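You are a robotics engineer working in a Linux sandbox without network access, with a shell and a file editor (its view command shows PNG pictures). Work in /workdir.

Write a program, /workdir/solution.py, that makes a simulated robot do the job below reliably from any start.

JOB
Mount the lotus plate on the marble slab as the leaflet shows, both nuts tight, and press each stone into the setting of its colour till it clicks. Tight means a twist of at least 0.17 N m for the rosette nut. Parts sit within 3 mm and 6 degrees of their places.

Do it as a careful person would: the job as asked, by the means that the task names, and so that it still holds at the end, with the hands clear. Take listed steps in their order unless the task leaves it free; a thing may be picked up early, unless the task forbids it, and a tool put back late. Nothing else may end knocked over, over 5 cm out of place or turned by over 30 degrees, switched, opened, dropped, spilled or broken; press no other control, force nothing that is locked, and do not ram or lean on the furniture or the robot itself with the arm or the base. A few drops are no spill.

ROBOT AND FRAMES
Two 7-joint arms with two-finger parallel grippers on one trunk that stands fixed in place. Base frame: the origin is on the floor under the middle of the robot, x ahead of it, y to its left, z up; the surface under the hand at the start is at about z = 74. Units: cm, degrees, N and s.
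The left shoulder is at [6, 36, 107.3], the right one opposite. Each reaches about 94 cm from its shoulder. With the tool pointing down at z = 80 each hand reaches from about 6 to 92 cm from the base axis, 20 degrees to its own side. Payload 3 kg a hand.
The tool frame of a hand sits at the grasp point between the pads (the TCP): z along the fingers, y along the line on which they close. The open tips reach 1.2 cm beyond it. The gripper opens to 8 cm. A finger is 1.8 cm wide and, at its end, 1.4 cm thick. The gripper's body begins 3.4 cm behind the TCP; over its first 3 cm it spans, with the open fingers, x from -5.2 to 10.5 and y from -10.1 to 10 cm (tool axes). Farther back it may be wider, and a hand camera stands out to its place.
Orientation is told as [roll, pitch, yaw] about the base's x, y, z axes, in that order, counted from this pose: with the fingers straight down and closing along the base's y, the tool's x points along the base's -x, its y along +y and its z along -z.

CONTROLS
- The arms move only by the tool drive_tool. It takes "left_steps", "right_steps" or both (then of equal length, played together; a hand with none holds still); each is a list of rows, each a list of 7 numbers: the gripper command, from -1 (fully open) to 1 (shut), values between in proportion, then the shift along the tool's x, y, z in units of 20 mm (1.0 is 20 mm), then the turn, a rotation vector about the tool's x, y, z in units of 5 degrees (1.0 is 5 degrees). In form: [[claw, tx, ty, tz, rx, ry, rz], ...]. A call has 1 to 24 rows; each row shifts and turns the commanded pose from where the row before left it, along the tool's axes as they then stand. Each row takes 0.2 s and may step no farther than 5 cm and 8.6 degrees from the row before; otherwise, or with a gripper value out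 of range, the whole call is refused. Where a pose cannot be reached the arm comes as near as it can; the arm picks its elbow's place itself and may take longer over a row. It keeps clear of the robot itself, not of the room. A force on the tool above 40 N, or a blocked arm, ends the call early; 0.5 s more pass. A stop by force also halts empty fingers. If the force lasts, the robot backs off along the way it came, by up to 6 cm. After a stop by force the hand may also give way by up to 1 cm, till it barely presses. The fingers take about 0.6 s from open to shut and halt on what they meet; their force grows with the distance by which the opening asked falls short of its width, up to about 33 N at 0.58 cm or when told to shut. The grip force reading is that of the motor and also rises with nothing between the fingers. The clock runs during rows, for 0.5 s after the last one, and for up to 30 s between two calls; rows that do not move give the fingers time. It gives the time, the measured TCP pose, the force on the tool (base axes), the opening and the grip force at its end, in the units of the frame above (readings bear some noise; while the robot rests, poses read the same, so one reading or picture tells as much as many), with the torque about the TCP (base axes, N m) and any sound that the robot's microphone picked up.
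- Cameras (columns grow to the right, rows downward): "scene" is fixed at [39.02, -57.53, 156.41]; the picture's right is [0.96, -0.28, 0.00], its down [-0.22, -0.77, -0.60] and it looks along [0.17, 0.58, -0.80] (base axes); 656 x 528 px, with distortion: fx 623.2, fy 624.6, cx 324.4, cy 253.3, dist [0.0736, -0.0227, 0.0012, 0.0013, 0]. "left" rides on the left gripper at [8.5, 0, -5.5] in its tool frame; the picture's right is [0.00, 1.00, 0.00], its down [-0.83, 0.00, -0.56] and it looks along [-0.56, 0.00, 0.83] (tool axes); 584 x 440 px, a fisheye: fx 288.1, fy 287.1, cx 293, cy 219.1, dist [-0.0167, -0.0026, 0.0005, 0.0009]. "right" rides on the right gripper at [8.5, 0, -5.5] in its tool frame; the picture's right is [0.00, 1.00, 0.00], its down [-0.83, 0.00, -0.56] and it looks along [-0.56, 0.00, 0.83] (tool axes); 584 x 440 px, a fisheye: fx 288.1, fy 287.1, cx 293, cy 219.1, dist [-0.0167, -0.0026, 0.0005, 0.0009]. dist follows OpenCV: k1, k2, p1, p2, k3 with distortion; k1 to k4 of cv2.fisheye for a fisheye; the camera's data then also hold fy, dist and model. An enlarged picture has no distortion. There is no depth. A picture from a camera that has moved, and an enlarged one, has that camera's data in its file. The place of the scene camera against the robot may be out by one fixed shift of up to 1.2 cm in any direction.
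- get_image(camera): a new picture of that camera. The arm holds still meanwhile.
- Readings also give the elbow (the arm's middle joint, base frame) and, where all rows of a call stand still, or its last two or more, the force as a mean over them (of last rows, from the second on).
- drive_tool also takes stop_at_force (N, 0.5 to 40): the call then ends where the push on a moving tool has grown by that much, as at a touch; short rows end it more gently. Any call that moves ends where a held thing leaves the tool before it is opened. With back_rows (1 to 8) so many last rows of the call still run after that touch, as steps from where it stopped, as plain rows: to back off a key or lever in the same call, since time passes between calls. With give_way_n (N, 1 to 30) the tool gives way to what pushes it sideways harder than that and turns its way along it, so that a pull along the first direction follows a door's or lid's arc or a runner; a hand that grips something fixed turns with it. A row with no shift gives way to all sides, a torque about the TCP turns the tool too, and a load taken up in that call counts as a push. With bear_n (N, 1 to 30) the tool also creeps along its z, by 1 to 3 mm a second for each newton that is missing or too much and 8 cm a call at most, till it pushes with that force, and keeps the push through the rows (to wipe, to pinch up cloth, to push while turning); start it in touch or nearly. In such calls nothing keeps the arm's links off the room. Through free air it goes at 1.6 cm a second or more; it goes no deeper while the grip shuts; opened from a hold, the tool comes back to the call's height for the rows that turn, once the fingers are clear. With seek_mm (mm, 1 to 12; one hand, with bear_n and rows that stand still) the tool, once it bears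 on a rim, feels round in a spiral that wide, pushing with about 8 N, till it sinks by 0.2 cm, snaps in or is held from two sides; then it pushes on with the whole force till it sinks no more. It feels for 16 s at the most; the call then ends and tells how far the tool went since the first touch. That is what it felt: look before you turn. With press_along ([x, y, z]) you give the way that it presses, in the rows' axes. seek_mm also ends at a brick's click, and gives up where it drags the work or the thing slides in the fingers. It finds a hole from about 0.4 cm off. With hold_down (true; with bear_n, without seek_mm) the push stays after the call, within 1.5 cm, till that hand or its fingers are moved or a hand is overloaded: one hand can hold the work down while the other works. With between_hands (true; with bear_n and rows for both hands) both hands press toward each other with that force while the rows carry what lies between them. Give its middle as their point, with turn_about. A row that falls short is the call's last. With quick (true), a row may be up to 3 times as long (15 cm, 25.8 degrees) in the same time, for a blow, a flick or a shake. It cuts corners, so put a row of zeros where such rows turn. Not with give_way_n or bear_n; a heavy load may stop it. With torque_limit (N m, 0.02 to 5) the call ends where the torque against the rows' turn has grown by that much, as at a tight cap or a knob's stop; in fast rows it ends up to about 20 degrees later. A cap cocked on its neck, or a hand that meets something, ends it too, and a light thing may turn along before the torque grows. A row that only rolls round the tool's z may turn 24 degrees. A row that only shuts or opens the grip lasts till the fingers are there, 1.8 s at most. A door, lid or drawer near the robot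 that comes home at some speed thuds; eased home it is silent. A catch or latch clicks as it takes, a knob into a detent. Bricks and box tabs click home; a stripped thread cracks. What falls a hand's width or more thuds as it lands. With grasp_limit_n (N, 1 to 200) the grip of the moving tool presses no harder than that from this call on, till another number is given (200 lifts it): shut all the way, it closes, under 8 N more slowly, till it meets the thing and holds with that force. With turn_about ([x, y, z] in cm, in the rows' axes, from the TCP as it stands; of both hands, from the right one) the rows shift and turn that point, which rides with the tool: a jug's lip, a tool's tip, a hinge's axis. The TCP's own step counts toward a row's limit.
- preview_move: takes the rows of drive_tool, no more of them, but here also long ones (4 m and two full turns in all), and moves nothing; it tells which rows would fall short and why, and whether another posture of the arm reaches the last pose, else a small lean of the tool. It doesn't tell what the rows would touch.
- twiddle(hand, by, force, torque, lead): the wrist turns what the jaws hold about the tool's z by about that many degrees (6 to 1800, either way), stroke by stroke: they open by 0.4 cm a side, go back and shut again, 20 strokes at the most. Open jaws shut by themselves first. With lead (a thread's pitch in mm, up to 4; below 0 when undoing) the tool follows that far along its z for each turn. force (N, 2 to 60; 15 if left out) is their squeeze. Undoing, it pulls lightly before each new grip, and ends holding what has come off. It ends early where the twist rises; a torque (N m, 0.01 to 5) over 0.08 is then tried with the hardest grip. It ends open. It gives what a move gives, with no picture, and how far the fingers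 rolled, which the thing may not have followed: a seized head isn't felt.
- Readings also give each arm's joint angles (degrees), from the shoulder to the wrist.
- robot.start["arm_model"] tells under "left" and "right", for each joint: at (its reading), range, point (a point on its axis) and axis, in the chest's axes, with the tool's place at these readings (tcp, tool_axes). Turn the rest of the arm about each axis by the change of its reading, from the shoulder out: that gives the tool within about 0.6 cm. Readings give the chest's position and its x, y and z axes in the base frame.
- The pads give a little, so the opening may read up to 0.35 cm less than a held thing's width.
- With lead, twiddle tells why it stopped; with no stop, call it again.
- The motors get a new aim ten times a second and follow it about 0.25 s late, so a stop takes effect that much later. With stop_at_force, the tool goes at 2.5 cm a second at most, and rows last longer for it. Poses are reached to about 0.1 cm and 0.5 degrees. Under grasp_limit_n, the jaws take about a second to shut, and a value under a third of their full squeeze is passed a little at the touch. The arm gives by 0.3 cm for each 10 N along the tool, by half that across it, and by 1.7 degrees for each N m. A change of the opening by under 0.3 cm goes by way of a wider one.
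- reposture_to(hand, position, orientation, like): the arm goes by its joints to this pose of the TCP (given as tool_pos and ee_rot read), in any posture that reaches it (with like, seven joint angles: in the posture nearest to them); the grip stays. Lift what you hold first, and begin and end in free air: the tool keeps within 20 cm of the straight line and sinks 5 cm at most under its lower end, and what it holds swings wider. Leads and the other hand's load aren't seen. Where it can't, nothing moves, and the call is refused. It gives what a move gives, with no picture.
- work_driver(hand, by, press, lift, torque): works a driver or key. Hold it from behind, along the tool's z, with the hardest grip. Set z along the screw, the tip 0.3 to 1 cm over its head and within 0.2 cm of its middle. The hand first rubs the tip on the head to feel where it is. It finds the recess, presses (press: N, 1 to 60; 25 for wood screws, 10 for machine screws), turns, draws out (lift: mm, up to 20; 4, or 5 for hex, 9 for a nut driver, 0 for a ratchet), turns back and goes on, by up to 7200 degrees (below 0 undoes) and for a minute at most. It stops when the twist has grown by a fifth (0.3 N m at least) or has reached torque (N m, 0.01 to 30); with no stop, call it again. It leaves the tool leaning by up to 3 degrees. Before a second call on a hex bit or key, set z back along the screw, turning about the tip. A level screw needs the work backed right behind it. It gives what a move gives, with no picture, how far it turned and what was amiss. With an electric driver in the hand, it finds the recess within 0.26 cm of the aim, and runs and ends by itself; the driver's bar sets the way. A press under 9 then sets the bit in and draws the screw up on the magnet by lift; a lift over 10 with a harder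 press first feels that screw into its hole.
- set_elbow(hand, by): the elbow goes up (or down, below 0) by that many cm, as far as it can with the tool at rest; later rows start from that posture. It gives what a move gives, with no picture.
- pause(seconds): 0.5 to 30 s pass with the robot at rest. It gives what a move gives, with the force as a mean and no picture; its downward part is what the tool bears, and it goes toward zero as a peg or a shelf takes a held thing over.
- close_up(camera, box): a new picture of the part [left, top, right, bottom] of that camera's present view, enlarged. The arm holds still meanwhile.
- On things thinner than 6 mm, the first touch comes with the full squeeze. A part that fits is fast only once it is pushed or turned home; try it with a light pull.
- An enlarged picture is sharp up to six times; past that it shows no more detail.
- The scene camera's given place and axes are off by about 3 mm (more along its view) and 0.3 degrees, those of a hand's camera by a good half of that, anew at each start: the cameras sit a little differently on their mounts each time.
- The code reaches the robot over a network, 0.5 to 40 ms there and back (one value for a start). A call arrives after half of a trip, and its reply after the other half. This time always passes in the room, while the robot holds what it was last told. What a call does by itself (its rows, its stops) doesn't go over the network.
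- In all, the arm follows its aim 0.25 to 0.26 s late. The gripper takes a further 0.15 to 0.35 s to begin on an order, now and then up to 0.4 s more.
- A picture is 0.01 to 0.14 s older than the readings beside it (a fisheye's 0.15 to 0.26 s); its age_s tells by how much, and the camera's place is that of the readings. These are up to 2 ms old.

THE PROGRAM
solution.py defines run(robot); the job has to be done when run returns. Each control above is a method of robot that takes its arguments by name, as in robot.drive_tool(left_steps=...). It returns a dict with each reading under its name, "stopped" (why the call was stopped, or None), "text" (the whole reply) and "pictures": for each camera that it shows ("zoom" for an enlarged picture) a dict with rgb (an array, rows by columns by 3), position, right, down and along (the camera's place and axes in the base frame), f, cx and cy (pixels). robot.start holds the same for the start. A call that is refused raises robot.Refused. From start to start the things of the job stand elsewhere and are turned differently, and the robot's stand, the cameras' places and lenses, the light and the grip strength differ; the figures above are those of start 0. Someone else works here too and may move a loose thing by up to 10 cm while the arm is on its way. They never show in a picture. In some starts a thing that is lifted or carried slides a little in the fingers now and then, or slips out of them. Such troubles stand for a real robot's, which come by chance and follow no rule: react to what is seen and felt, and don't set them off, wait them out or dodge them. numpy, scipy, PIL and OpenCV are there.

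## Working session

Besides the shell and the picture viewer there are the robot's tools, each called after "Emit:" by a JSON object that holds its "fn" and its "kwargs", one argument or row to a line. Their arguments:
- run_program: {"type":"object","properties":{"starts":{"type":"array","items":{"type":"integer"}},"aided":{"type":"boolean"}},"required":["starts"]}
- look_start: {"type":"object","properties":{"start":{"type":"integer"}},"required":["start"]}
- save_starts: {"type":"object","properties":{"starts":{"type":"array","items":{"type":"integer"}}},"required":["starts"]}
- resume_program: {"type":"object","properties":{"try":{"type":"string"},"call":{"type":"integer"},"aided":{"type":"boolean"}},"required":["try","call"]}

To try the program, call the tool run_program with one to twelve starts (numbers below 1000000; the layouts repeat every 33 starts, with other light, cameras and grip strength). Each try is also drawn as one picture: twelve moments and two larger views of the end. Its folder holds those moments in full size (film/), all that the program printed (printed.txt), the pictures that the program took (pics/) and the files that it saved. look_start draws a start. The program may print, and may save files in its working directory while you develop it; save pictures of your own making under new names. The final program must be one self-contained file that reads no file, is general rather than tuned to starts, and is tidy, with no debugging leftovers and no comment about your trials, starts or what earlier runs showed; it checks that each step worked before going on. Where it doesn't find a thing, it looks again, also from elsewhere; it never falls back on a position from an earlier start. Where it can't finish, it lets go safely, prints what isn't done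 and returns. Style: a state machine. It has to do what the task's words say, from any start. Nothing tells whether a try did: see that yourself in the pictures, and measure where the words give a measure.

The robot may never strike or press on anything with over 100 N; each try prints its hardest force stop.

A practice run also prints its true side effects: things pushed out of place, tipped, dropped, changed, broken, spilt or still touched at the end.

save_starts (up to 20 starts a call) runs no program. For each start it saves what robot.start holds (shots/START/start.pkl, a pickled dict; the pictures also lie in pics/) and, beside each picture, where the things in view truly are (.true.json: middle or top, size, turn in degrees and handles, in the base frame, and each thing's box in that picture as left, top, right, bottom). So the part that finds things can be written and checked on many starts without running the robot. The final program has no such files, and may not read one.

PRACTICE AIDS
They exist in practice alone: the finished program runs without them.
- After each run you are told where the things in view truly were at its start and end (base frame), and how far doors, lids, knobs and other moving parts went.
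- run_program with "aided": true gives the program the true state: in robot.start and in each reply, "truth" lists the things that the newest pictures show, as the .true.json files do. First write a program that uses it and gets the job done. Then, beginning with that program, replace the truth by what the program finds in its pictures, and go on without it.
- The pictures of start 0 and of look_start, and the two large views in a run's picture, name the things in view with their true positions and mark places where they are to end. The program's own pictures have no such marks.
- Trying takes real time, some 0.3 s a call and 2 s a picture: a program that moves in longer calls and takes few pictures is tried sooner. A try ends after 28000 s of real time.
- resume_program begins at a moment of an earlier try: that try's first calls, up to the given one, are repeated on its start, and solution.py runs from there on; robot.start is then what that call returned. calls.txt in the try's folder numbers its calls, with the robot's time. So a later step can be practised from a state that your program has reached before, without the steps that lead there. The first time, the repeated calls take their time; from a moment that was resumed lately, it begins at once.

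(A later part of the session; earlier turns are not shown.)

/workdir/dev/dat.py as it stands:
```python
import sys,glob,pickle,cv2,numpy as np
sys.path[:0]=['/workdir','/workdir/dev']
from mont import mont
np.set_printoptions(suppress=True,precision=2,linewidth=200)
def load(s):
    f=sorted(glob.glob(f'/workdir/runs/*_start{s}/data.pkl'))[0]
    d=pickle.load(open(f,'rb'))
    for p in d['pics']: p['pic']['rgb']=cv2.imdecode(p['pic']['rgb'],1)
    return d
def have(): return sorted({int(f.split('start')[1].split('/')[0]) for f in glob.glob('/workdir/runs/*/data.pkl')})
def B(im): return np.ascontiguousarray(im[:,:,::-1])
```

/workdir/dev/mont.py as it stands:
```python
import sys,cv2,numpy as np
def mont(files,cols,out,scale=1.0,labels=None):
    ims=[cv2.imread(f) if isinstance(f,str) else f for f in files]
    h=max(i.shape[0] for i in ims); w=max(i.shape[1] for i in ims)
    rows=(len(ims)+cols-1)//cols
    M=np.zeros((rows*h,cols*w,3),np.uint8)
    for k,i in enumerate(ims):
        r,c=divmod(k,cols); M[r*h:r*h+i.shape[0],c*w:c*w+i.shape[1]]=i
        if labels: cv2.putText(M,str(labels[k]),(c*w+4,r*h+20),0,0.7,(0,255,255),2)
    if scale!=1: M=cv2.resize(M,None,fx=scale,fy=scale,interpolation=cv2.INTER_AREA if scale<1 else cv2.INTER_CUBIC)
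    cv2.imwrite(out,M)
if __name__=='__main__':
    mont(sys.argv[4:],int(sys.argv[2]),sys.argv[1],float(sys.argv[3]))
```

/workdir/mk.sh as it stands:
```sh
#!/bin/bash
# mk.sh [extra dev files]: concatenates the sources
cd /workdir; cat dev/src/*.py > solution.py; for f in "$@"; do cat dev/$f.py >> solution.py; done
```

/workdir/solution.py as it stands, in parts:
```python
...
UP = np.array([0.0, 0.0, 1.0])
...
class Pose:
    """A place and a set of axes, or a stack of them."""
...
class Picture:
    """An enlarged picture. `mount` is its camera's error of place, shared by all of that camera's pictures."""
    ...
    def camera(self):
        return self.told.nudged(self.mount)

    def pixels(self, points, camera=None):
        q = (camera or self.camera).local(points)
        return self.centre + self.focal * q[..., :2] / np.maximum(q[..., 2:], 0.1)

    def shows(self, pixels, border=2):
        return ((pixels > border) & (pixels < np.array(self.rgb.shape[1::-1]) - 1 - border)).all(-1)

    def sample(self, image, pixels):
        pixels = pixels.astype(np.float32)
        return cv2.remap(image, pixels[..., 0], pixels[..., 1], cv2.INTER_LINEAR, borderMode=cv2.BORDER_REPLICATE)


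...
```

View /workdir/view/a.png

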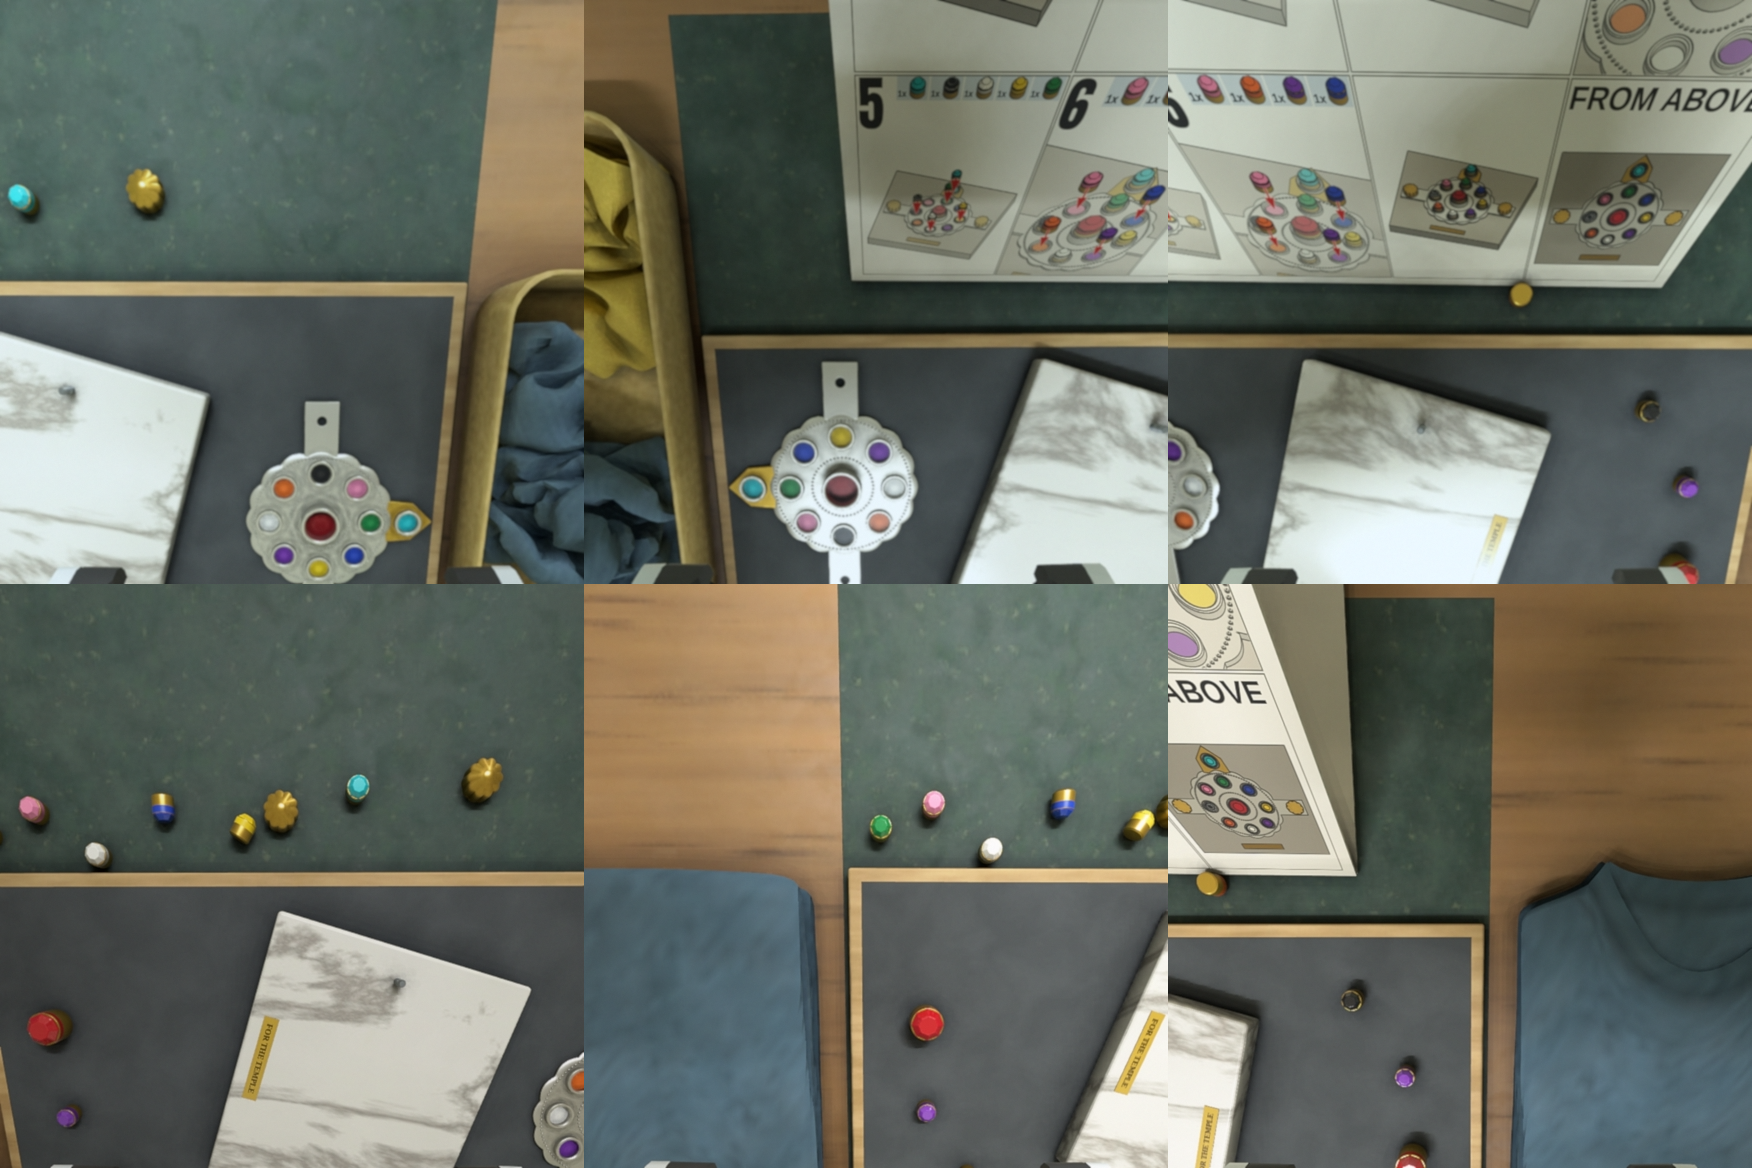

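View /workdir/view/b.png

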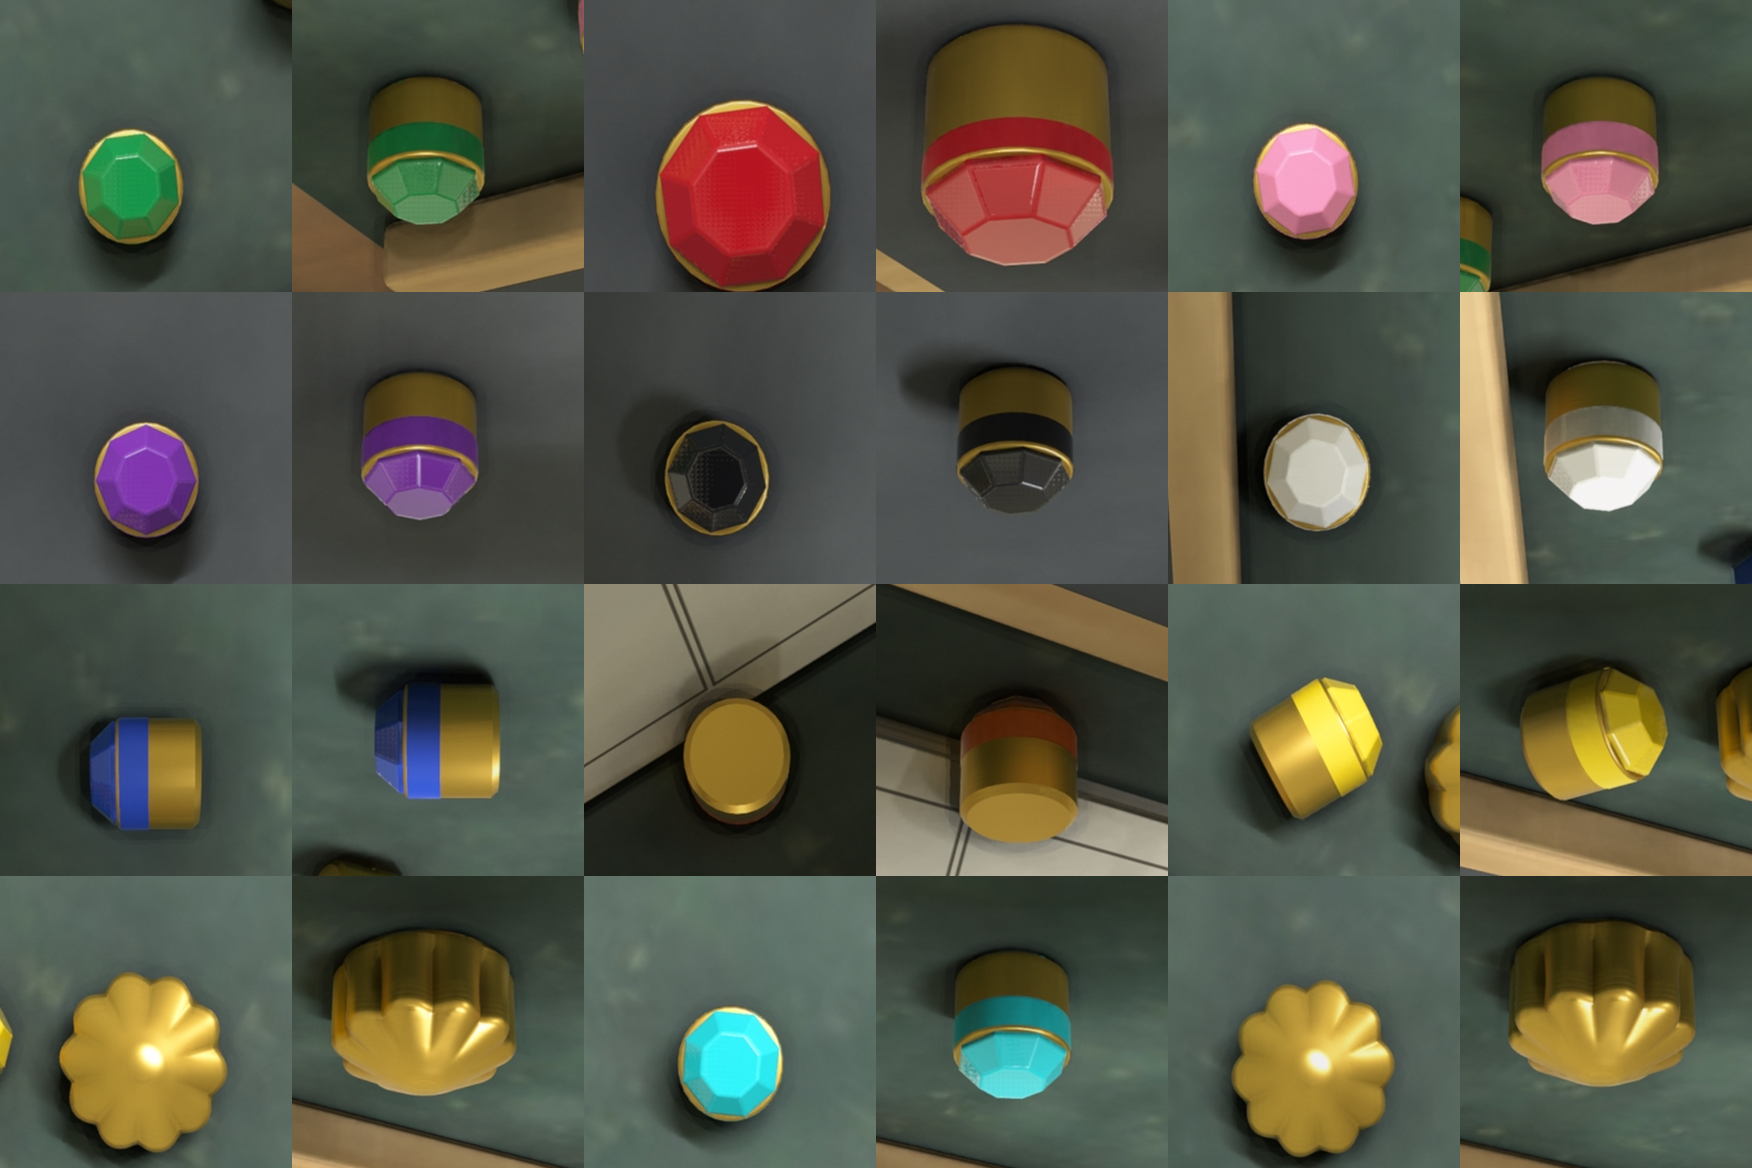

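```bash
cd /workdir; sed -i "/print('survey',side/d" dev/c1.py; ./mk.sh c1
```

```text
(no output)
```

Emit:
{"fn": "run_program", "kwargs": {
  "starts": [35,37,38,39,42,44,48,49,50,58,60,62],
  "aided": true
}}

```text
start 35: the program ran to its end; ended at 160 s after 130 calls; force stops 0; side effects: none; picture: runs/014_start35/film.png
truly, at the start (base frame, cm): marble slab middle [65.7, -12.8, 77.0], turned 4.0 degrees; lotus plate middle [80.5, 22.8, 76.0], turned 0.0 degrees; rosette nut middle [56.4, 14.2, 74.9], turned 123.0 degrees; rosette nut middle [56.7, 7.3, 74.9], turned -99.0 degrees; white stone middle [90.6, -24.0, 76.0], turned 100.0 degrees; purple stone middle [90.5, -16.6, 76.0], turned -91.0 degrees; orange stone middle [85.6, -28.5, 76.0], turned 159.0 degrees; teal stone middle [70.7, -28.3, 76.0], turned -152.0 degrees; pink stone middle [59.4, 1.2, 74.8], turned 114.0 degrees; green stone middle [79.1, -27.8, 76.0], turned 49.0 degrees; black stone middle [61.7, 10.9, 76.0], turned -131.0 degrees; red stone middle [84.2, -14.3, 76.5], turned -169.0 degrees; blue stone middle [58.3, -28.5, 74.8], turned -111.0 degrees; yellow stone middle [91.9, -13.3, 76.0], turned -72.0 degrees; grey work board middle [77.0, 0.0, 74.6], turned -90.0 degrees; folded blue t-shirt middle [79.6, -48.6, 76.9], turned -89.0 degrees
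truly, at the end (base frame, cm): marble slab middle [65.7, -12.8, 77.0], turned 4.0 degrees; lotus plate middle [80.5, 22.8, 76.0], turned 0.0 degrees; rosette nut middle [56.4, 14.2, 74.9], turned 123.0 degrees; rosette nut middle [56.7, 7.3, 74.9], turned -99.0 degrees; white stone middle [90.6, -24.0, 76.0], turned 100.0 degrees; purple stone middle [90.5, -16.6, 76.0], turned -91.0 degrees; orange stone middle [85.6, -28.5, 76.0], turned 159.0 degrees; teal stone middle [70.7, -28.3, 76.0], turned -152.0 degrees; pink stone middle [59.4, 1.2, 74.8], turned 114.0 degrees; green stone middle [79.1, -27.8, 76.0], turned 49.0 degrees; black stone middle [61.7, 10.9, 76.0], turned -131.0 degrees; red stone middle [84.2, -14.3, 76.5], turned -169.0 degrees; blue stone middle [58.3, -28.5, 74.8], turned -111.0 degrees; yellow stone middle [91.9, -13.3, 76.0], turned -72.0 degrees; blue work t-shirt middle [74.9, 44.1, 79.0]; grey work board middle [77.0, 0.0, 74.6], turned -90.0 degrees
done 12 39 160.3 221.78955388069153

start 37: the program ran to its end; ended at 136 s after 127 calls; force stops 0; side effects: none; picture: runs/014_start37/film.png
truly, at the start (base frame, cm): marble slab middle [71.0, -5.0, 77.0], turned -90.0 degrees; lotus plate middle [75.5, 17.8, 76.0], turned 0.0 degrees; rosette nut middle [54.7, -6.8, 75.4], turned -127.0 degrees; rosette nut middle [56.4, -13.1, 76.1], turned -146.0 degrees; white stone middle [54.0, -19.1, 74.8], turned -46.0 degrees; purple stone middle [62.9, -20.1, 76.0], turned -11.0 degrees; orange stone middle [87.3, -15.4, 76.0], turned -92.0 degrees; teal stone middle [87.4, -21.1, 76.0], turned 41.0 degrees; pink stone middle [51.3, -25.6, 74.8], turned -92.0 degrees; green stone middle [73.0, -33.8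, 76.0], turned -121.0 degrees; black stone middle [49.5, -9.5, 74.8], turned -121.0 degrees; red stone middle [84.2, 0.8, 76.5], turned 9.0 degrees; blue stone middle [79.4, -31.9, 76.0], turned -142.0 degrees; yellow stone middle [73.7, -22.6, 76.0], turned 41.0 degrees; blue work t-shirt middle [69.9, 39.1, 79.0]; grey work board middle [72.0, -5.0, 74.6], turned -90.0 degrees
truly, at the end (base frame, cm): marble slab middle [71.0, -5.0, 77.0], turned -90.0 degrees; lotus plate middle [75.5, 17.8, 76.0], turned 0.0 degrees; rosette nut middle [54.7, -6.8, 75.4], turned -127.0 degrees; rosette nut middle [56.4, -13.1, 76.1], turned -146.0 degrees; white stone middle [54.0, -19.1, 74.8], turned -46.0 degrees; purple stone middle [62.9, -20.1, 76.0], turned -11.0 degrees; orange stone middle [87.3, -15.4, 76.0], turned -92.0 degrees; teal stone middle [87.4, -21.1, 76.0], turned 41.0 degrees; pink stone middle [51.3, -25.6, 74.8], turned -92.0 degrees; green stone middle [73.0, -33.8, 76.0], turned -121.0 degrees; black stone middle [49.5, -9.5, 74.8], turned -121.0 degrees; red stone middle [84.2, 0.8, 76.5], turned 9.0 degrees; blue stone middle [79.4, -31.9, 76.0], turned -142.0 degrees; yellow stone middle [73.7, -22.6, 76.0], turned 41.0 degrees; blue work t-shirt middle [69.9, 39.1, 79.0]; grey work board middle [72.0, -5.0, 74.6], turned -90.0 degrees
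done 12 39 136.4 205.88481855392456

start 38: the program ran to its end; ended at 130 s after 125 calls; force stops 0; side effects: none; picture: runs/014_start38/film.png
truly, at the start (base frame, cm): marble slab middle [71.0, 0.0, 77.0], turned -90.0 degrees; lotus plate middle [75.5, 22.8, 76.0], turned 0.0 degrees; rosette nut middle [52.4, -11.7, 74.9], turned 175.0 degrees; rosette nut middle [60.3, 28.0, 76.1], turned -100.0 degrees; white stone middle [53.3, -3.4, 74.8], turned -148.0 degrees; purple stone middle [57.5, -19.4, 76.0], turned -65.0 degrees; orange stone middle [57.4, -3.1, 76.0], turned 117.0 degrees; teal stone middle [59.5, -15.8, 76.0], turned 111.0 degrees; pink stone middle [80.1, -22.6, 76.0], turned 29.0 degrees; green stone middle [61.4, -24.4, 76.0], turned 135.0 degrees; black stone middle [82.6, -27.7, 76.0], turned 89.0 degrees; red stone middle [64.7, -15.6, 76.5], turned -68.0 degrees; blue stone middle [53.5, -23.4, 74.8], turned 82.0 degrees; yellow stone middle [84.4, -14.4, 76.0], turned -22.0 degrees; folded blue t-shirt middle [74.6, -48.6, 76.9], turned -89.0 degrees; folded blue t-shirt middle [75.9, -48.3, 74.9], turned -91.0 degrees
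truly, at the end (base frame, cm): marble slab middle [71.0, 0.0, 77.0], turned -90.0 degrees; lotus plate middle [75.5, 22.8, 76.0], turned 0.0 degrees; rosette nut middle [52.4, -11.7, 74.9], turned 175.0 degrees; rosette nut middle [60.3, 28.0, 76.1], turned -100.0 degrees; white stone middle [53.3, -3.4, 74.8], turned -148.0 degrees; purple stone middle [57.5, -19.4, 76.0], turned -65.0 degrees; orange stone middle [57.4, -3.1, 76.0], turned 117.0 degrees; teal stone middle [59.5, -15.8, 76.0], turned 111.0 degrees; pink stone middle [80.1, -22.6, 76.0], turned 29.0 degrees; green stone middle [61.4, -24.4, 76.0], turned 135.0 degrees; black stone middle [82.6, -27.7, 76.0], turned 89.0 degrees; red stone middle [64.7, -15.6, 76.5], turned -68.0 degrees; blue stone middle [53.5, -23.4, 74.8], turned 82.0 degrees; yellow stone middle [84.4, -14.4, 76.0], turned -22.0 degrees; blue work t-shirt middle [69.9, 44.1, 79.0]; washing basket middle [78.5, 44.4, 77.0], turned -90.0 degrees
done 12 39 130.2 201.04723381996155

start 39: the program ran to its end; ended at 149 s after 130 calls; force stops 0; side effects: none; picture: runs/014_start39/film.png
truly, at the start (base frame, cm): marble slab middle [67.5, -3.8, 77.0], turned -7.0 degrees; lotus plate middle [75.5, 17.8, 76.0], turned 0.0 degrees; rosette nut middle [61.9, 24.8, 76.1], turned 65.0 degrees; rosette nut middle [54.7, 19.5, 74.9], turned 106.0 degrees; white stone middle [78.9, -32.8, 76.0], turned 27.0 degrees; purple stone middle [59.3, -29.2, 76.0], turned 14.0 degrees; orange stone middle [52.0, -25.7, 74.8], turned -175.0 degrees; teal stone middle [56.9, -18.3, 76.0], turned 116.0 degrees; pink stone middle [89.8, -15.9, 74.9], turned 77.0 degrees; green stone middle [66.1, -22.6, 76.0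], turned -118.0 degrees; black stone middle [54.5, -24.5, 74.8], turned -91.0 degrees; red stone middle [82.2, -24.1, 76.5], turned -127.0 degrees; blue stone middle [72.0, -23.6, 76.0], turned -125.0 degrees; yellow stone middle [84.6, -0.6, 76.0], turned -82.0 degrees; blue work t-shirt middle [69.9, 39.0, 79.0]; grey work board middle [72.0, -5.0, 74.6], turned -90.0 degrees
truly, at the end (base frame, cm): marble slab middle [67.5, -3.8, 77.0], turned -7.0 degrees; lotus plate middle [75.5, 17.8, 76.0], turned 0.0 degrees; rosette nut middle [61.9, 24.8, 76.1], turned 65.0 degrees; rosette nut middle [54.7, 19.5, 74.9], turned 106.0 degrees; white stone middle [78.9, -32.8, 76.0], turned 27.0 degrees; purple stone middle [59.3, -29.2, 76.0], turned 14.0 degrees; orange stone middle [52.0, -25.7, 74.8], turned -175.0 degrees; teal stone middle [56.9, -18.3, 76.0], turned 116.0 degrees; pink stone middle [89.8, -15.9, 74.9], turned 77.0 degrees; green stone middle [66.1, -22.6, 76.0], turned -118.0 degrees; black stone middle [54.5, -24.5, 74.8], turned -91.0 degrees; red stone middle [82.2, -24.1, 76.5], turned -127.0 degrees; blue stone middle [72.0, -23.6, 76.0], turned -125.0 degrees; yellow stone middle [84.6, -0.6, 76.0], turned -82.0 degrees; blue work t-shirt middle [69.9, 39.0, 79.0]; washing basket middle [78.5, 39.4, 77.0], turned -90.0 degrees
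done 12 39 149.2 210.93953609466553

start 42: the program ran to its end; ended at 128 s after 125 calls; force stops 0; side effects: none; picture: runs/014_start42/film.png
truly, at the start (base frame, cm): marble slab middle [70.3, -6.3, 77.0], turned -13.0 degrees; lotus plate middle [70.5, 17.7, 76.0], turned 0.0 degrees; rosette nut middle [56.5, 23.3, 76.1], turned 68.0 degrees; rosette nut middle [45.8, 8.4, 74.9], turned -41.0 degrees; white stone middle [65.8, -22.1, 76.0], turned 166.0 degrees; purple stone middle [77.1, -24.4, 76.0], turned 85.0 degrees; orange stone middle [46.8, -14.7, 74.8], turned 2.0 degrees; teal stone middle [49.2, 4.2, 74.8], turned 20.0 degrees; pink stone middle [76.3, -32.2, 76.0], turned -68.0 degrees; green stone middle [46.3, -19.2, 74.8], turned -65.0 degrees; black stone middle [48.6, -3.6, 74.8], turned 112.0 degrees; red stone middle [65.9, -27.2, 76.5], turned 67.0 degrees; blue stone middle [55.2, -27.7, 76.0], turned 168.0 degrees; yellow stone middle [45.9, -17.6, 74.8], turned -178.0 degrees; grey work board middle [67.0, -5.0, 74.6], turned -90.0 degrees; blue work t-shirt middle [64.9, 39.0, 79.0]
truly, at the end (base frame, cm): marble slab middle [70.3, -6.3, 77.0], turned -13.0 degrees; lotus plate middle [70.5, 17.7, 76.0], turned 0.0 degrees; rosette nut middle [56.5, 23.3, 76.1], turned 68.0 degrees; rosette nut middle [45.8, 8.4, 74.9], turned -41.0 degrees; white stone middle [65.8, -22.1, 76.0], turned 166.0 degrees; purple stone middle [77.1, -24.4, 76.0], turned 85.0 degrees; orange stone middle [46.8, -14.7, 74.8], turned 2.0 degrees; teal stone middle [49.2, 4.2, 74.8], turned 20.0 degrees; pink stone middle [76.3, -32.2, 76.0], turned -68.0 degrees; green stone middle [46.3, -19.2, 74.8], turned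 -65.0 degrees; black stone middle [48.6, -3.6, 74.8], turned 112.0 degrees; red stone middle [65.9, -27.2, 76.5], turned 67.0 degrees; blue stone middle [55.2, -27.7, 76.0], turned 168.0 degrees; yellow stone middle [45.9, -17.6, 74.8], turned -178.0 degrees; grey work board middle [67.0, -5.0, 74.6], turned -90.0 degrees; blue work t-shirt middle [64.9, 39.0, 79.0]
done 12 39 128.5 208.5180687904358

start 44: the program ran to its end; ended at 127 s after 124 calls; force stops 0; side effects: none; picture: runs/014_start44/film.png
truly, at the start (base frame, cm): marble slab middle [71.0, 0.0, 77.0], turned -90.0 degrees; lotus plate middle [75.5, 22.8, 76.0], turned 0.0 degrees; rosette nut middle [51.8, 27.3, 74.9], turned -126.0 degrees; rosette nut middle [57.4, 8.1, 76.1], turned -99.0 degrees; white stone middle [85.0, -28.6, 76.0], turned 158.0 degrees; purple stone middle [54.6, -25.1, 74.8], turned 34.0 degrees; orange stone middle [71.8, -24.2, 76.0], turned -170.0 degrees; teal stone middle [52.0, -7.7, 74.8], turned -40.0 degrees; pink stone middle [77.6, -16.0, 76.0], turned 81.0 degrees; green stone middle [52.7, -17.5, 74.8], turned -44.0 degrees; black stone middle [52.5, -6.0, 74.8], turned -150.0 degrees; red stone middle [62.0, -17.6, 76.5], turned 28.0 degrees; blue stone middle [71.1, -16.8, 76.0], turned 147.0 degrees; yellow stone middle [56.4, -2.6, 76.0], turned 11.0 degrees; grey work board middle [72.0, 0.0, 74.6], turned -90.0 degrees; blue work t-shirt middle [69.9, 44.1, 79.0]
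truly, at the end (base frame, cm): marble slab middle [71.0, 0.0, 77.0], turned -90.0 degrees; lotus plate middle [75.5, 22.8, 76.0], turned 0.0 degrees; rosette nut middle [51.8, 27.3, 74.9], turned -126.0 degrees; rosette nut middle [57.4, 8.1, 76.1], turned -99.0 degrees; white stone middle [85.0, -28.6, 76.0], turned 158.0 degrees; purple stone middle [54.6, -25.1, 74.8], turned 34.0 degrees; orange stone middle [71.8, -24.2, 76.0], turned -170.0 degrees; teal stone middle [52.0, -7.7, 74.8], turned -40.0 degrees; pink stone middle [77.6, -16.0, 76.0], turned 81.0 degrees; green stone middle [52.7, -17.5, 74.8], turned -44.0 degrees; black stone middle [52.5, -6.0, 74.8], turned -150.0 degrees; red stone middle [62.0, -17.6, 76.5], turned 28.0 degrees; blue stone middle [71.1, -16.8, 76.0], turned 147.0 degrees; yellow stone middle [56.4, -2.6, 76.0], turned 11.0 degrees; blue work t-shirt middle [69.9, 44.1, 79.0]; washing basket middle [78.5, 44.4, 77.0], turned -90.0 degrees
done 12 39 126.9 195.65528655052185

start 48: the program ran to its end; ended at 139 s after 124 calls; force stops 0; side effects: none; picture: runs/014_start48/film.png
truly, at the start (base frame, cm): marble slab middle [71.0, -5.0, 77.0], turned -90.0 degrees; lotus plate middle [78.6, 18.2, 76.0], turned 177.0 degrees; rosette nut middle [51.4, 21.2, 74.9], turned 171.0 degrees; rosette nut middle [51.8, 10.6, 74.9], turned 177.0 degrees; white stone middle [78.7, -25.8, 76.0], turned -91.0 degrees; purple stone middle [84.8, -15.6, 76.0], turned 22.0 degrees; orange stone middle [52.5, -30.9, 74.8], turned -15.0 degrees; teal stone middle [84.2, -33.2, 76.0], turned 134.0 degrees; pink stone middle [56.3, -12.1, 76.0], turned 65.0 degrees; green stone middle [57.8, -2.9, 76.0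], turned 74.0 degrees; black stone middle [79.6, -33.8, 76.0], turned -64.0 degrees; red stone middle [87.0, -24.7, 76.5], turned 81.0 degrees; blue stone middle [54.3, -18.0, 74.8], turned -29.0 degrees; yellow stone middle [73.6, -20.5, 76.0], turned -80.0 degrees; blue work t-shirt middle [69.9, 39.0, 79.0]; grey work board middle [72.0, -5.0, 74.6], turned -90.0 degrees
truly, at the end (base frame, cm): marble slab middle [71.0, -5.0, 77.0], turned -90.0 degrees; lotus plate middle [78.6, 18.2, 76.0], turned 177.0 degrees; rosette nut middle [51.4, 21.2, 74.9], turned 171.0 degrees; rosette nut middle [51.8, 10.6, 74.9], turned 177.0 degrees; white stone middle [78.7, -25.8, 76.0], turned -91.0 degrees; purple stone middle [84.8, -15.6, 76.0], turned 22.0 degrees; orange stone middle [52.5, -30.9, 74.8], turned -15.0 degrees; teal stone middle [84.2, -33.2, 76.0], turned 134.0 degrees; pink stone middle [56.3, -12.1, 76.0], turned 65.0 degrees; green stone middle [57.8, -2.9, 76.0], turned 74.0 degrees; black stone middle [79.6, -33.8, 76.0], turned -64.0 degrees; red stone middle [87.0, -24.7, 76.5], turned 81.0 degrees; blue stone middle [54.3, -18.0, 74.8], turned -29.0 degrees; yellow stone middle [73.6, -20.5, 76.0], turned -80.0 degrees; blue work t-shirt middle [69.9, 39.0, 79.0]; washing basket middle [78.5, 39.4, 77.0], turned -90.0 degrees
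done 12 39 139.2 199.99169516563416

start 49: the program ran to its end; ended at 155 s after 129 calls; force stops 0; side effects: none; picture: runs/014_start49/film.png
truly, at the start (base frame, cm): marble slab middle [49.6, 2.0, 76.9], turned 1.0 degrees; lotus plate middle [70.5, 22.8, 76.0], turned 0.0 degrees; rosette nut middle [75.5, 3.5, 76.1], turned 109.0 degrees; rosette nut middle [69.7, -12.1, 76.1], turned 75.0 degrees; white stone middle [81.3, 8.8, 76.0], turned -42.0 degrees; purple stone middle [47.8, -11.8, 74.8], turned 3.0 degrees; orange stone middle [49.1, -28.6, 74.8], turned 159.0 degrees; teal stone middle [53.4, -24.7, 76.0], turned -96.0 degrees; pink stone middle [84.0, -6.8, 74.8], turned -32.0 degrees; green stone middle [55.3, -20.7, 76.0], turned -18.0 degrees; black stone middle [53.6, -14.2, 76.0], turned 80.0 degrees; red stone middle [80.0, -11.1, 76.5], turned -77.0 degrees; blue stone middle [74.3, -11.6, 76.0], turned 110.0 degrees; yellow stone middle [69.4, 12.2, 76.0], turned -122.0 degrees; grey work board middle [67.0, 0.0, 74.6], turned -90.0 degrees; blue work t-shirt middle [64.9, 44.1, 79.0]
truly, at the end (base frame, cm): marble slab middle [49.6, 2.0, 76.9], turned 1.0 degrees; lotus plate middle [70.5, 22.8, 76.0], turned 0.0 degrees; rosette nut middle [75.5, 3.5, 76.1], turned 109.0 degrees; rosette nut middle [69.7, -12.1, 76.1], turned 75.0 degrees; white stone middle [81.3, 8.8, 76.0], turned -42.0 degrees; purple stone middle [47.8, -11.8, 74.8], turned 3.0 degrees; orange stone middle [49.1, -28.6, 74.8], turned 159.0 degrees; teal stone middle [53.4, -24.7, 76.0], turned -96.0 degrees; pink stone middle [84.0, -6.8, 74.8], turned -32.0 degrees; green stone middle [55.3, -20.7, 76.0], turned -18.0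 degrees; black stone middle [53.6, -14.2, 76.0], turned 80.0 degrees; red stone middle [80.1, -18.0, 76.5], turned -76.0 degrees; blue stone middle [74.3, -11.6, 76.0], turned 110.0 degrees; yellow stone middle [69.4, 12.2, 76.0], turned -122.0 degrees; blue work t-shirt middle [64.9, 44.1, 79.0]; washing basket middle [73.5, 44.4, 77.0], turned -90.0 degrees
done 12 39 154.5 218.00098204612732

start 50: the program ran to its end; ended at 131 s after 128 calls; force stops 0; side effects: none; picture: runs/014_start50/film.png
truly, at the start (base frame, cm): marble slab middle [60.9, -0.6, 77.0], turned -80.0 degrees; lotus plate middle [70.5, 22.8, 76.0], turned 0.0 degrees; rosette nut middle [47.6, 27.1, 74.9], turned 128.0 degrees; rosette nut middle [49.6, 18.7, 75.4], turned 105.0 degrees; white stone middle [77.7, -25.1, 76.0], turned 99.0 degrees; purple stone middle [53.5, -22.7, 76.0], turned 86.0 degrees; orange stone middle [44.9, -10.1, 74.8], turned -119.0 degrees; teal stone middle [84.5, -1.4, 74.8], turned -90.0 degrees; pink stone middle [81.6, -16.0, 76.0], turned -129.0 degrees; green stone middle [59.1, -27.1, 76.0], turned 9.0 degrees; black stone middle [66.6, -23.8, 76.0], turned -142.0 degrees; red stone middle [61.4, -20.6, 76.5], turned 78.0 degrees; blue stone middle [49.0, -25.4, 74.8], turned -128.0 degrees; yellow stone middle [75.7, -10.3, 76.0], turned 67.0 degrees; grey work board middle [67.0, 0.0, 74.6], turned -90.0 degrees; blue work t-shirt middle [64.9, 44.1, 79.0]
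truly, at the end (base frame, cm): marble slab middle [60.9, -0.6, 77.0], turned -80.0 degrees; lotus plate middle [70.5, 22.8, 76.0], turned 0.0 degrees; rosette nut middle [47.6, 27.1, 74.9], turned 128.0 degrees; rosette nut middle [49.6, 18.7, 75.4], turned 105.0 degrees; white stone middle [77.7, -25.1, 76.0], turned 99.0 degrees; purple stone middle [53.5, -22.7, 76.0], turned 86.0 degrees; orange stone middle [44.9, -10.1, 74.8], turned -119.0 degrees; teal stone middle [84.5, -1.4, 74.8], turned -90.0 degrees; pink stone middle [81.6, -16.0, 76.0], turned -129.0 degrees; green stone middle [59.1, -27.1, 76.0], turned 9.0 degrees; black stone middle [66.6, -23.8, 76.0], turned -142.0 degrees; red stone middle [61.4, -20.6, 76.5], turned 78.0 degrees; blue stone middle [49.0, -25.4, 74.8], turned -128.0 degrees; yellow stone middle [75.7, -10.3, 76.0], turned 67.0 degrees; blue work t-shirt middle [64.9, 44.1, 79.0]; washing basket middle [73.5, 44.4, 77.0], turned -90.0 degrees
refused right [43.2 28.3 82.2] [-15. -25.   0.]
done 12 39 131.2 203.89107728004456

start 58: the program ran to its end; ended at 150 s after 129 calls; force stops 0; side effects: none; picture: runs/014_start58/film.png
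truly, at the start (base frame, cm): marble slab middle [71.0, -5.0, 77.0], turned -90.0 degrees; lotus plate middle [75.5, 17.8, 76.0], turned 0.0 degrees; rosette nut middle [56.1, 21.6, 76.1], turned -136.0 degrees; rosette nut middle [63.2, -19.7, 76.1], turned 121.0 degrees; white stone middle [74.6, -31.0, 76.0], turned 176.0 degrees; purple stone middle [65.4, -30.5, 76.0], turned -148.0 degrees; orange stone middle [77.8, -22.8, 76.0], turned 158.0 degrees; teal stone middle [84.9, -2.2, 76.0], turned 89.0 degrees; pink stone middle [89.4, -5.7, 74.8], turned 69.0 degrees; green stone middle [83.9, -27.0, 76.0], turned 113.0 degrees; black stone middle [57.8, -11.6, 76.0], turned 151.0 degrees; red stone middle [49.9, -13.0, 75.4], turned -60.0 degrees; blue stone middle [53.7, -31.0, 74.8], turned 113.0 degrees; yellow stone middle [87.8, 5.1, 76.0], turned -95.0 degrees; grey work board middle [72.0, -5.0, 74.6], turned -90.0 degrees; plaque leaflet middle [101.6, -2.9, 87.3], turned -91.0 degrees
truly, at the end (base frame, cm): marble slab middle [71.0, -5.0, 77.0], turned -90.0 degrees; lotus plate middle [75.5, 17.8, 76.0], turned 0.0 degrees; rosette nut middle [56.1, 21.6, 76.1], turned -136.0 degrees; rosette nut middle [63.2, -19.7, 76.1], turned 121.0 degrees; white stone middle [74.6, -31.0, 76.0], turned 176.0 degrees; purple stone middle [65.4, -30.5, 76.0], turned -148.0 degrees; orange stone middle [77.8, -22.8, 76.0], turned 158.0 degrees; teal stone middle [84.9, -2.2, 76.0], turned 89.0 degrees; pink stone middle [89.4, -5.7, 74.8], turned 69.0 degrees; green stone middle [83.9, -27.0, 76.0], turned 113.0 degrees; black stone middle [57.8, -11.6, 76.0], turned 151.0 degrees; red stone middle [49.9, -13.0, 75.4], turned -60.0 degrees; blue stone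 middle [53.7, -31.0, 74.8], turned 113.0 degrees; yellow stone middle [87.8, 5.1, 76.0], turned -95.0 degrees; blue work t-shirt middle [69.9, 39.1, 79.0]; grey work board middle [72.0, -5.0, 74.6], turned -90.0 degrees
done 12 39 150.0 214.7798581123352

start 60: the program ran to its end; ended at 141 s after 127 calls; force stops 0; side effects: none; picture: runs/014_start60/film.png
truly, at the start (base frame, cm): marble slab middle [66.0, 0.0, 77.0], turned -90.0 degrees; lotus plate middle [70.5, 22.8, 76.0], turned 0.0 degrees; rosette nut middle [47.2, 17.7, 74.9], turned 13.0 degrees; rosette nut middle [47.3, 9.6, 74.9], turned -62.0 degrees; white stone middle [52.8, -2.8, 76.0], turned -66.0 degrees; purple stone middle [46.4, -17.8, 74.8], turned -98.0 degrees; orange stone middle [56.9, -13.7, 76.0], turned 0.0 degrees; teal stone middle [64.5, -22.9, 76.0], turned -113.0 degrees; pink stone middle [83.9, 5.4, 74.8], turned 157.0 degrees; green stone middle [85.5, -8.0, 74.9], turned 123.0 degrees; black stone middle [77.2, -23.6, 76.0], turned -31.0 degrees; red stone middle [79.5, -1.0, 76.5], turned 36.0 degrees; blue stone middle [47.2, -8.7, 74.8], turned 111.0 degrees; yellow stone middle [53.0, -13.0, 76.0], turned -87.0 degrees; folded blue t-shirt middle [69.6, -48.6, 76.9], turned -89.0 degrees; blue work t-shirt middle [64.9, 44.1, 79.0]
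truly, at the end (base frame, cm): marble slab middle [66.0, 0.0, 77.0], turned -90.0 degrees; lotus plate middle [70.5, 22.8, 76.0], turned 0.0 degrees; rosette nut middle [47.2, 17.7, 74.9], turned 13.0 degrees; rosette nut middle [47.3, 9.6, 74.9], turned -62.0 degrees; white stone middle [52.8, -2.8, 76.0], turned -66.0 degrees; purple stone middle [46.4, -17.8, 74.8], turned -98.0 degrees; orange stone middle [56.9, -13.7, 76.0], turned 0.0 degrees; teal stone middle [64.5, -22.9, 76.0], turned -113.0 degrees; pink stone middle [83.9, 5.4, 74.8], turned 157.0 degrees; green stone middle [85.5, -8.0, 74.9], turned 123.0 degrees; black stone middle [77.2, -23.6, 76.0], turned -31.0 degrees; red stone middle [79.5, -1.0, 76.5], turned 36.0 degrees; blue stone middle [47.2, -8.7, 74.8], turned 111.0 degrees; yellow stone middle [53.0, -13.0, 76.0], turned -87.0 degrees; blue work t-shirt middle [64.9, 44.1, 79.0]; washing basket middle [73.5, 44.4, 77.0], turned -90.0 degrees
done 12 39 140.5 209.4203417301178

start 62: the program ran to its end; ended at 138 s after 127 calls; force stops 0; side effects: none; picture: runs/014_start62/film.png
truly, at the start (base frame, cm): marble slab middle [66.0, 0.0, 77.0], turned -90.0 degrees; lotus plate middle [70.5, 22.8, 76.0], turned 0.0 degrees; rosette nut middle [46.4, 22.7, 74.9], turned -126.0 degrees; rosette nut middle [47.6, -8.6, 74.9], turned 102.0 degrees; white stone middle [75.2, -20.1, 76.0], turned 119.0 degrees; purple stone middle [51.3, -24.3, 76.0], turned 167.0 degrees; orange stone middle [45.2, -16.7, 74.8], turned 25.0 degrees; teal stone middle [80.8, -21.4, 76.0], turned 44.0 degrees; pink stone middle [46.2, -2.7, 74.8], turned 176.0 degrees; green stone middle [46.6, -10.4, 74.8], turned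 113.0 degrees; black stone middle [81.5, -6.0, 76.0], turned 180.0 degrees; red stone middle [52.1, 3.3, 76.5], turned 164.0 degrees; blue stone middle [76.5, -28.2, 76.0], turned 109.0 degrees; yellow stone middle [80.5, 9.8, 76.0], turned -124.0 degrees; grey work board middle [67.0, 0.0, 74.6], turned -90.0 degrees; blue work t-shirt middle [64.9, 44.1, 79.0]
truly, at the end (base frame, cm): marble slab middle [66.0, 0.0, 77.0], turned -90.0 degrees; lotus plate middle [70.5, 22.8, 76.0], turned 0.0 degrees; rosette nut middle [46.4, 22.7, 74.9], turned -126.0 degrees; rosette nut middle [47.6, -8.6, 74.9], turned 102.0 degrees; white stone middle [75.2, -20.1, 76.0], turned 119.0 degrees; purple stone middle [51.3, -24.3, 76.0], turned 167.0 degrees; orange stone middle [45.2, -16.7, 74.8], turned 25.0 degrees; teal stone middle [80.8, -21.4, 76.0], turned 44.0 degrees; pink stone middle [46.2, -2.7, 74.8], turned 176.0 degrees; green stone middle [46.6, -10.4, 74.8], turned 113.0 degrees; black stone middle [81.5, -6.0, 76.0], turned 180.0 degrees; red stone middle [53.9, 7.4, 76.5], turned 165.0 degrees; blue stone middle [76.5, -28.2, 76.0], turned 109.0 degrees; yellow stone middle [80.5, 9.8, 76.0], turned -124.0 degrees; blue work t-shirt middle [64.9, 44.1, 79.0]; washing basket middle [73.5, 44.4, 77.0], turned -90.0 degrees
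done 12 39 138.1 212.39833450317383
```

```bash
cd /workdir/dev; cat >> dat.py <<'E'
import solution as S
from solution import Pose,turn,unit,UP
def pics(d,tag,mounts=None):
    return [S.Picture(p['pic'],np.zeros(6) if mounts is None else mounts[p['side']]) for p in d['pics'] if p['tag']==tag]
def by(d,n): return [t for t in d['truth'] if t['name']==n]
def ortho(pic,frame,xr,yr,res,img=None):
    X,Y=np.meshgrid(np.arange(*xr,res),np.arange(*yr,res),indexing='ij')
    px=pic.pixels(frame(np.stack([X,Y,0*X],-1)))
    return pic.sample(pic.rgb if img is None else img,px),pic.shows(px)
E
python3 -c "
from dat import *
ims=[]
for s in have():
    d=load(s); b=by(d,'grey work board')[0]['centre']; out=[]
    M=np.zeros((325,500,3)); N=np.zeros((325,500))
    for p in pics(d,'survey'):
        im,ok=ortho(p,Pose([b[0],b[1],75.2]),(-14,14),(-30,30),0.5)
        out.append(np.median(im[ok],0).astype(int))
        im,ok=ortho(p,Pose([0,0,75.2]),(35,100),(-55,45),0.2)
        X,Y=np.meshgrid(np.arange(35,100,.2),np.arange(-55,45,.2),indexing='ij')
        w=ok*np.exp(-((X-p.camera.p[0])**2+(Y-p.camera.p[1])**2)/8)
        M+=im*w[...,None]; N+=w
    ims.append(B((M/np.maximum(N,1e-200)[...,None]).astype(np.uint8)[::-1,::-1]))
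    print(s,*out,by(d,'plaque leaflet')[0]['centre'],by(d,'plaque leaflet')[0]['size'])
mont(ims,4,'../view/a.png',0.95,have())
"
```

```text
33 [125 119 110] [151 155 147] [85 94 97] [70 73 72] [91 95 94] [88 92 91] [96.5, -1.1, 87.3] [42.0, 19.3, 26.5]
35 [103 104 103] [104 105 104] [85 86 84] [88 93 98] [202 201 198] [ 94  98 103] [104.8, -2.4, 87.3] [42.0, 19.3, 26.5]
37 [105 102  93] [143 117  97] [106 102  93] [99 96 87] [102  99  90] [91 88 80] [101.9, -6.6, 87.3] [42.0, 19.3, 26.5]
38 [122 106  78] [103 100  90] [72 77 78] [80 83 82] [78 82 81] [79 82 81] [100.2, -6.7, 87.3] [42.0, 19.3, 26.5]
39 [140 131 111] [90 90 82] [82 82 77] [128 117  99] [93 96 93] [89 92 89] [102.0, -10.1, 87.3] [42.0, 19.3, 26.5]
41 [71 74 74] [95 86 79] [73 77 78] [80 82 80] [76 78 77] [74 76 75] [106.3, -3.1, 87.3] [42.0, 19.3, 26.5]
42 [79 80 81] [144 137 127] [119 110  95] [92 90 91] [85 84 84] [86 84 85] [96.6, -7.3, 87.3] [42.0, 19.3, 26.5]
44 [138 125 102] [124 110  95] [79 77 74] [94 94 94] [97 97 98] [88 88 89] [101.1, 2.8, 87.3] [42.0, 19.3, 26.5]
48 [69 72 71] [71 74 73] [84 87 86] [79 82 83] [84 87 88] [80 82 83] [100.7, -1.5, 87.3] [42.0, 19.3, 26.5]
49 [74 77 76] [82 85 85] [82 85 84] [69 67 63] [100  97  92] [88 86 81] [96.0, 0.0, 87.3] [42.0, 19.3, 26.5]
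50 [120 101  88] [83 80 76] [91 88 83] [85 85 82] [86 86 83] [84 84 81] [96.0, 8.0, 87.3] [42.0, 19.3, 26.5]
58 [98 97 92] [130 119 101] [112 112 107] [94 91 85] [97 94 88] [93 90 84] [101.6, -2.9, 87.3] [42.0, 19.3, 26.5]
60 [140 126 102] [153 136 118] [73 71 67] [76 73 69] [76 74 69] [74 71 67] [96.0, 0.0, 87.3] [42.0, 19.3, 26.5]
62 [172 159 134] [178 162 144] [103 102  97] [120 115 107] [109 104  98] [106 101  95] [95.5, 1.7, 87.3] [42.0, 19.3, 26.5]
```

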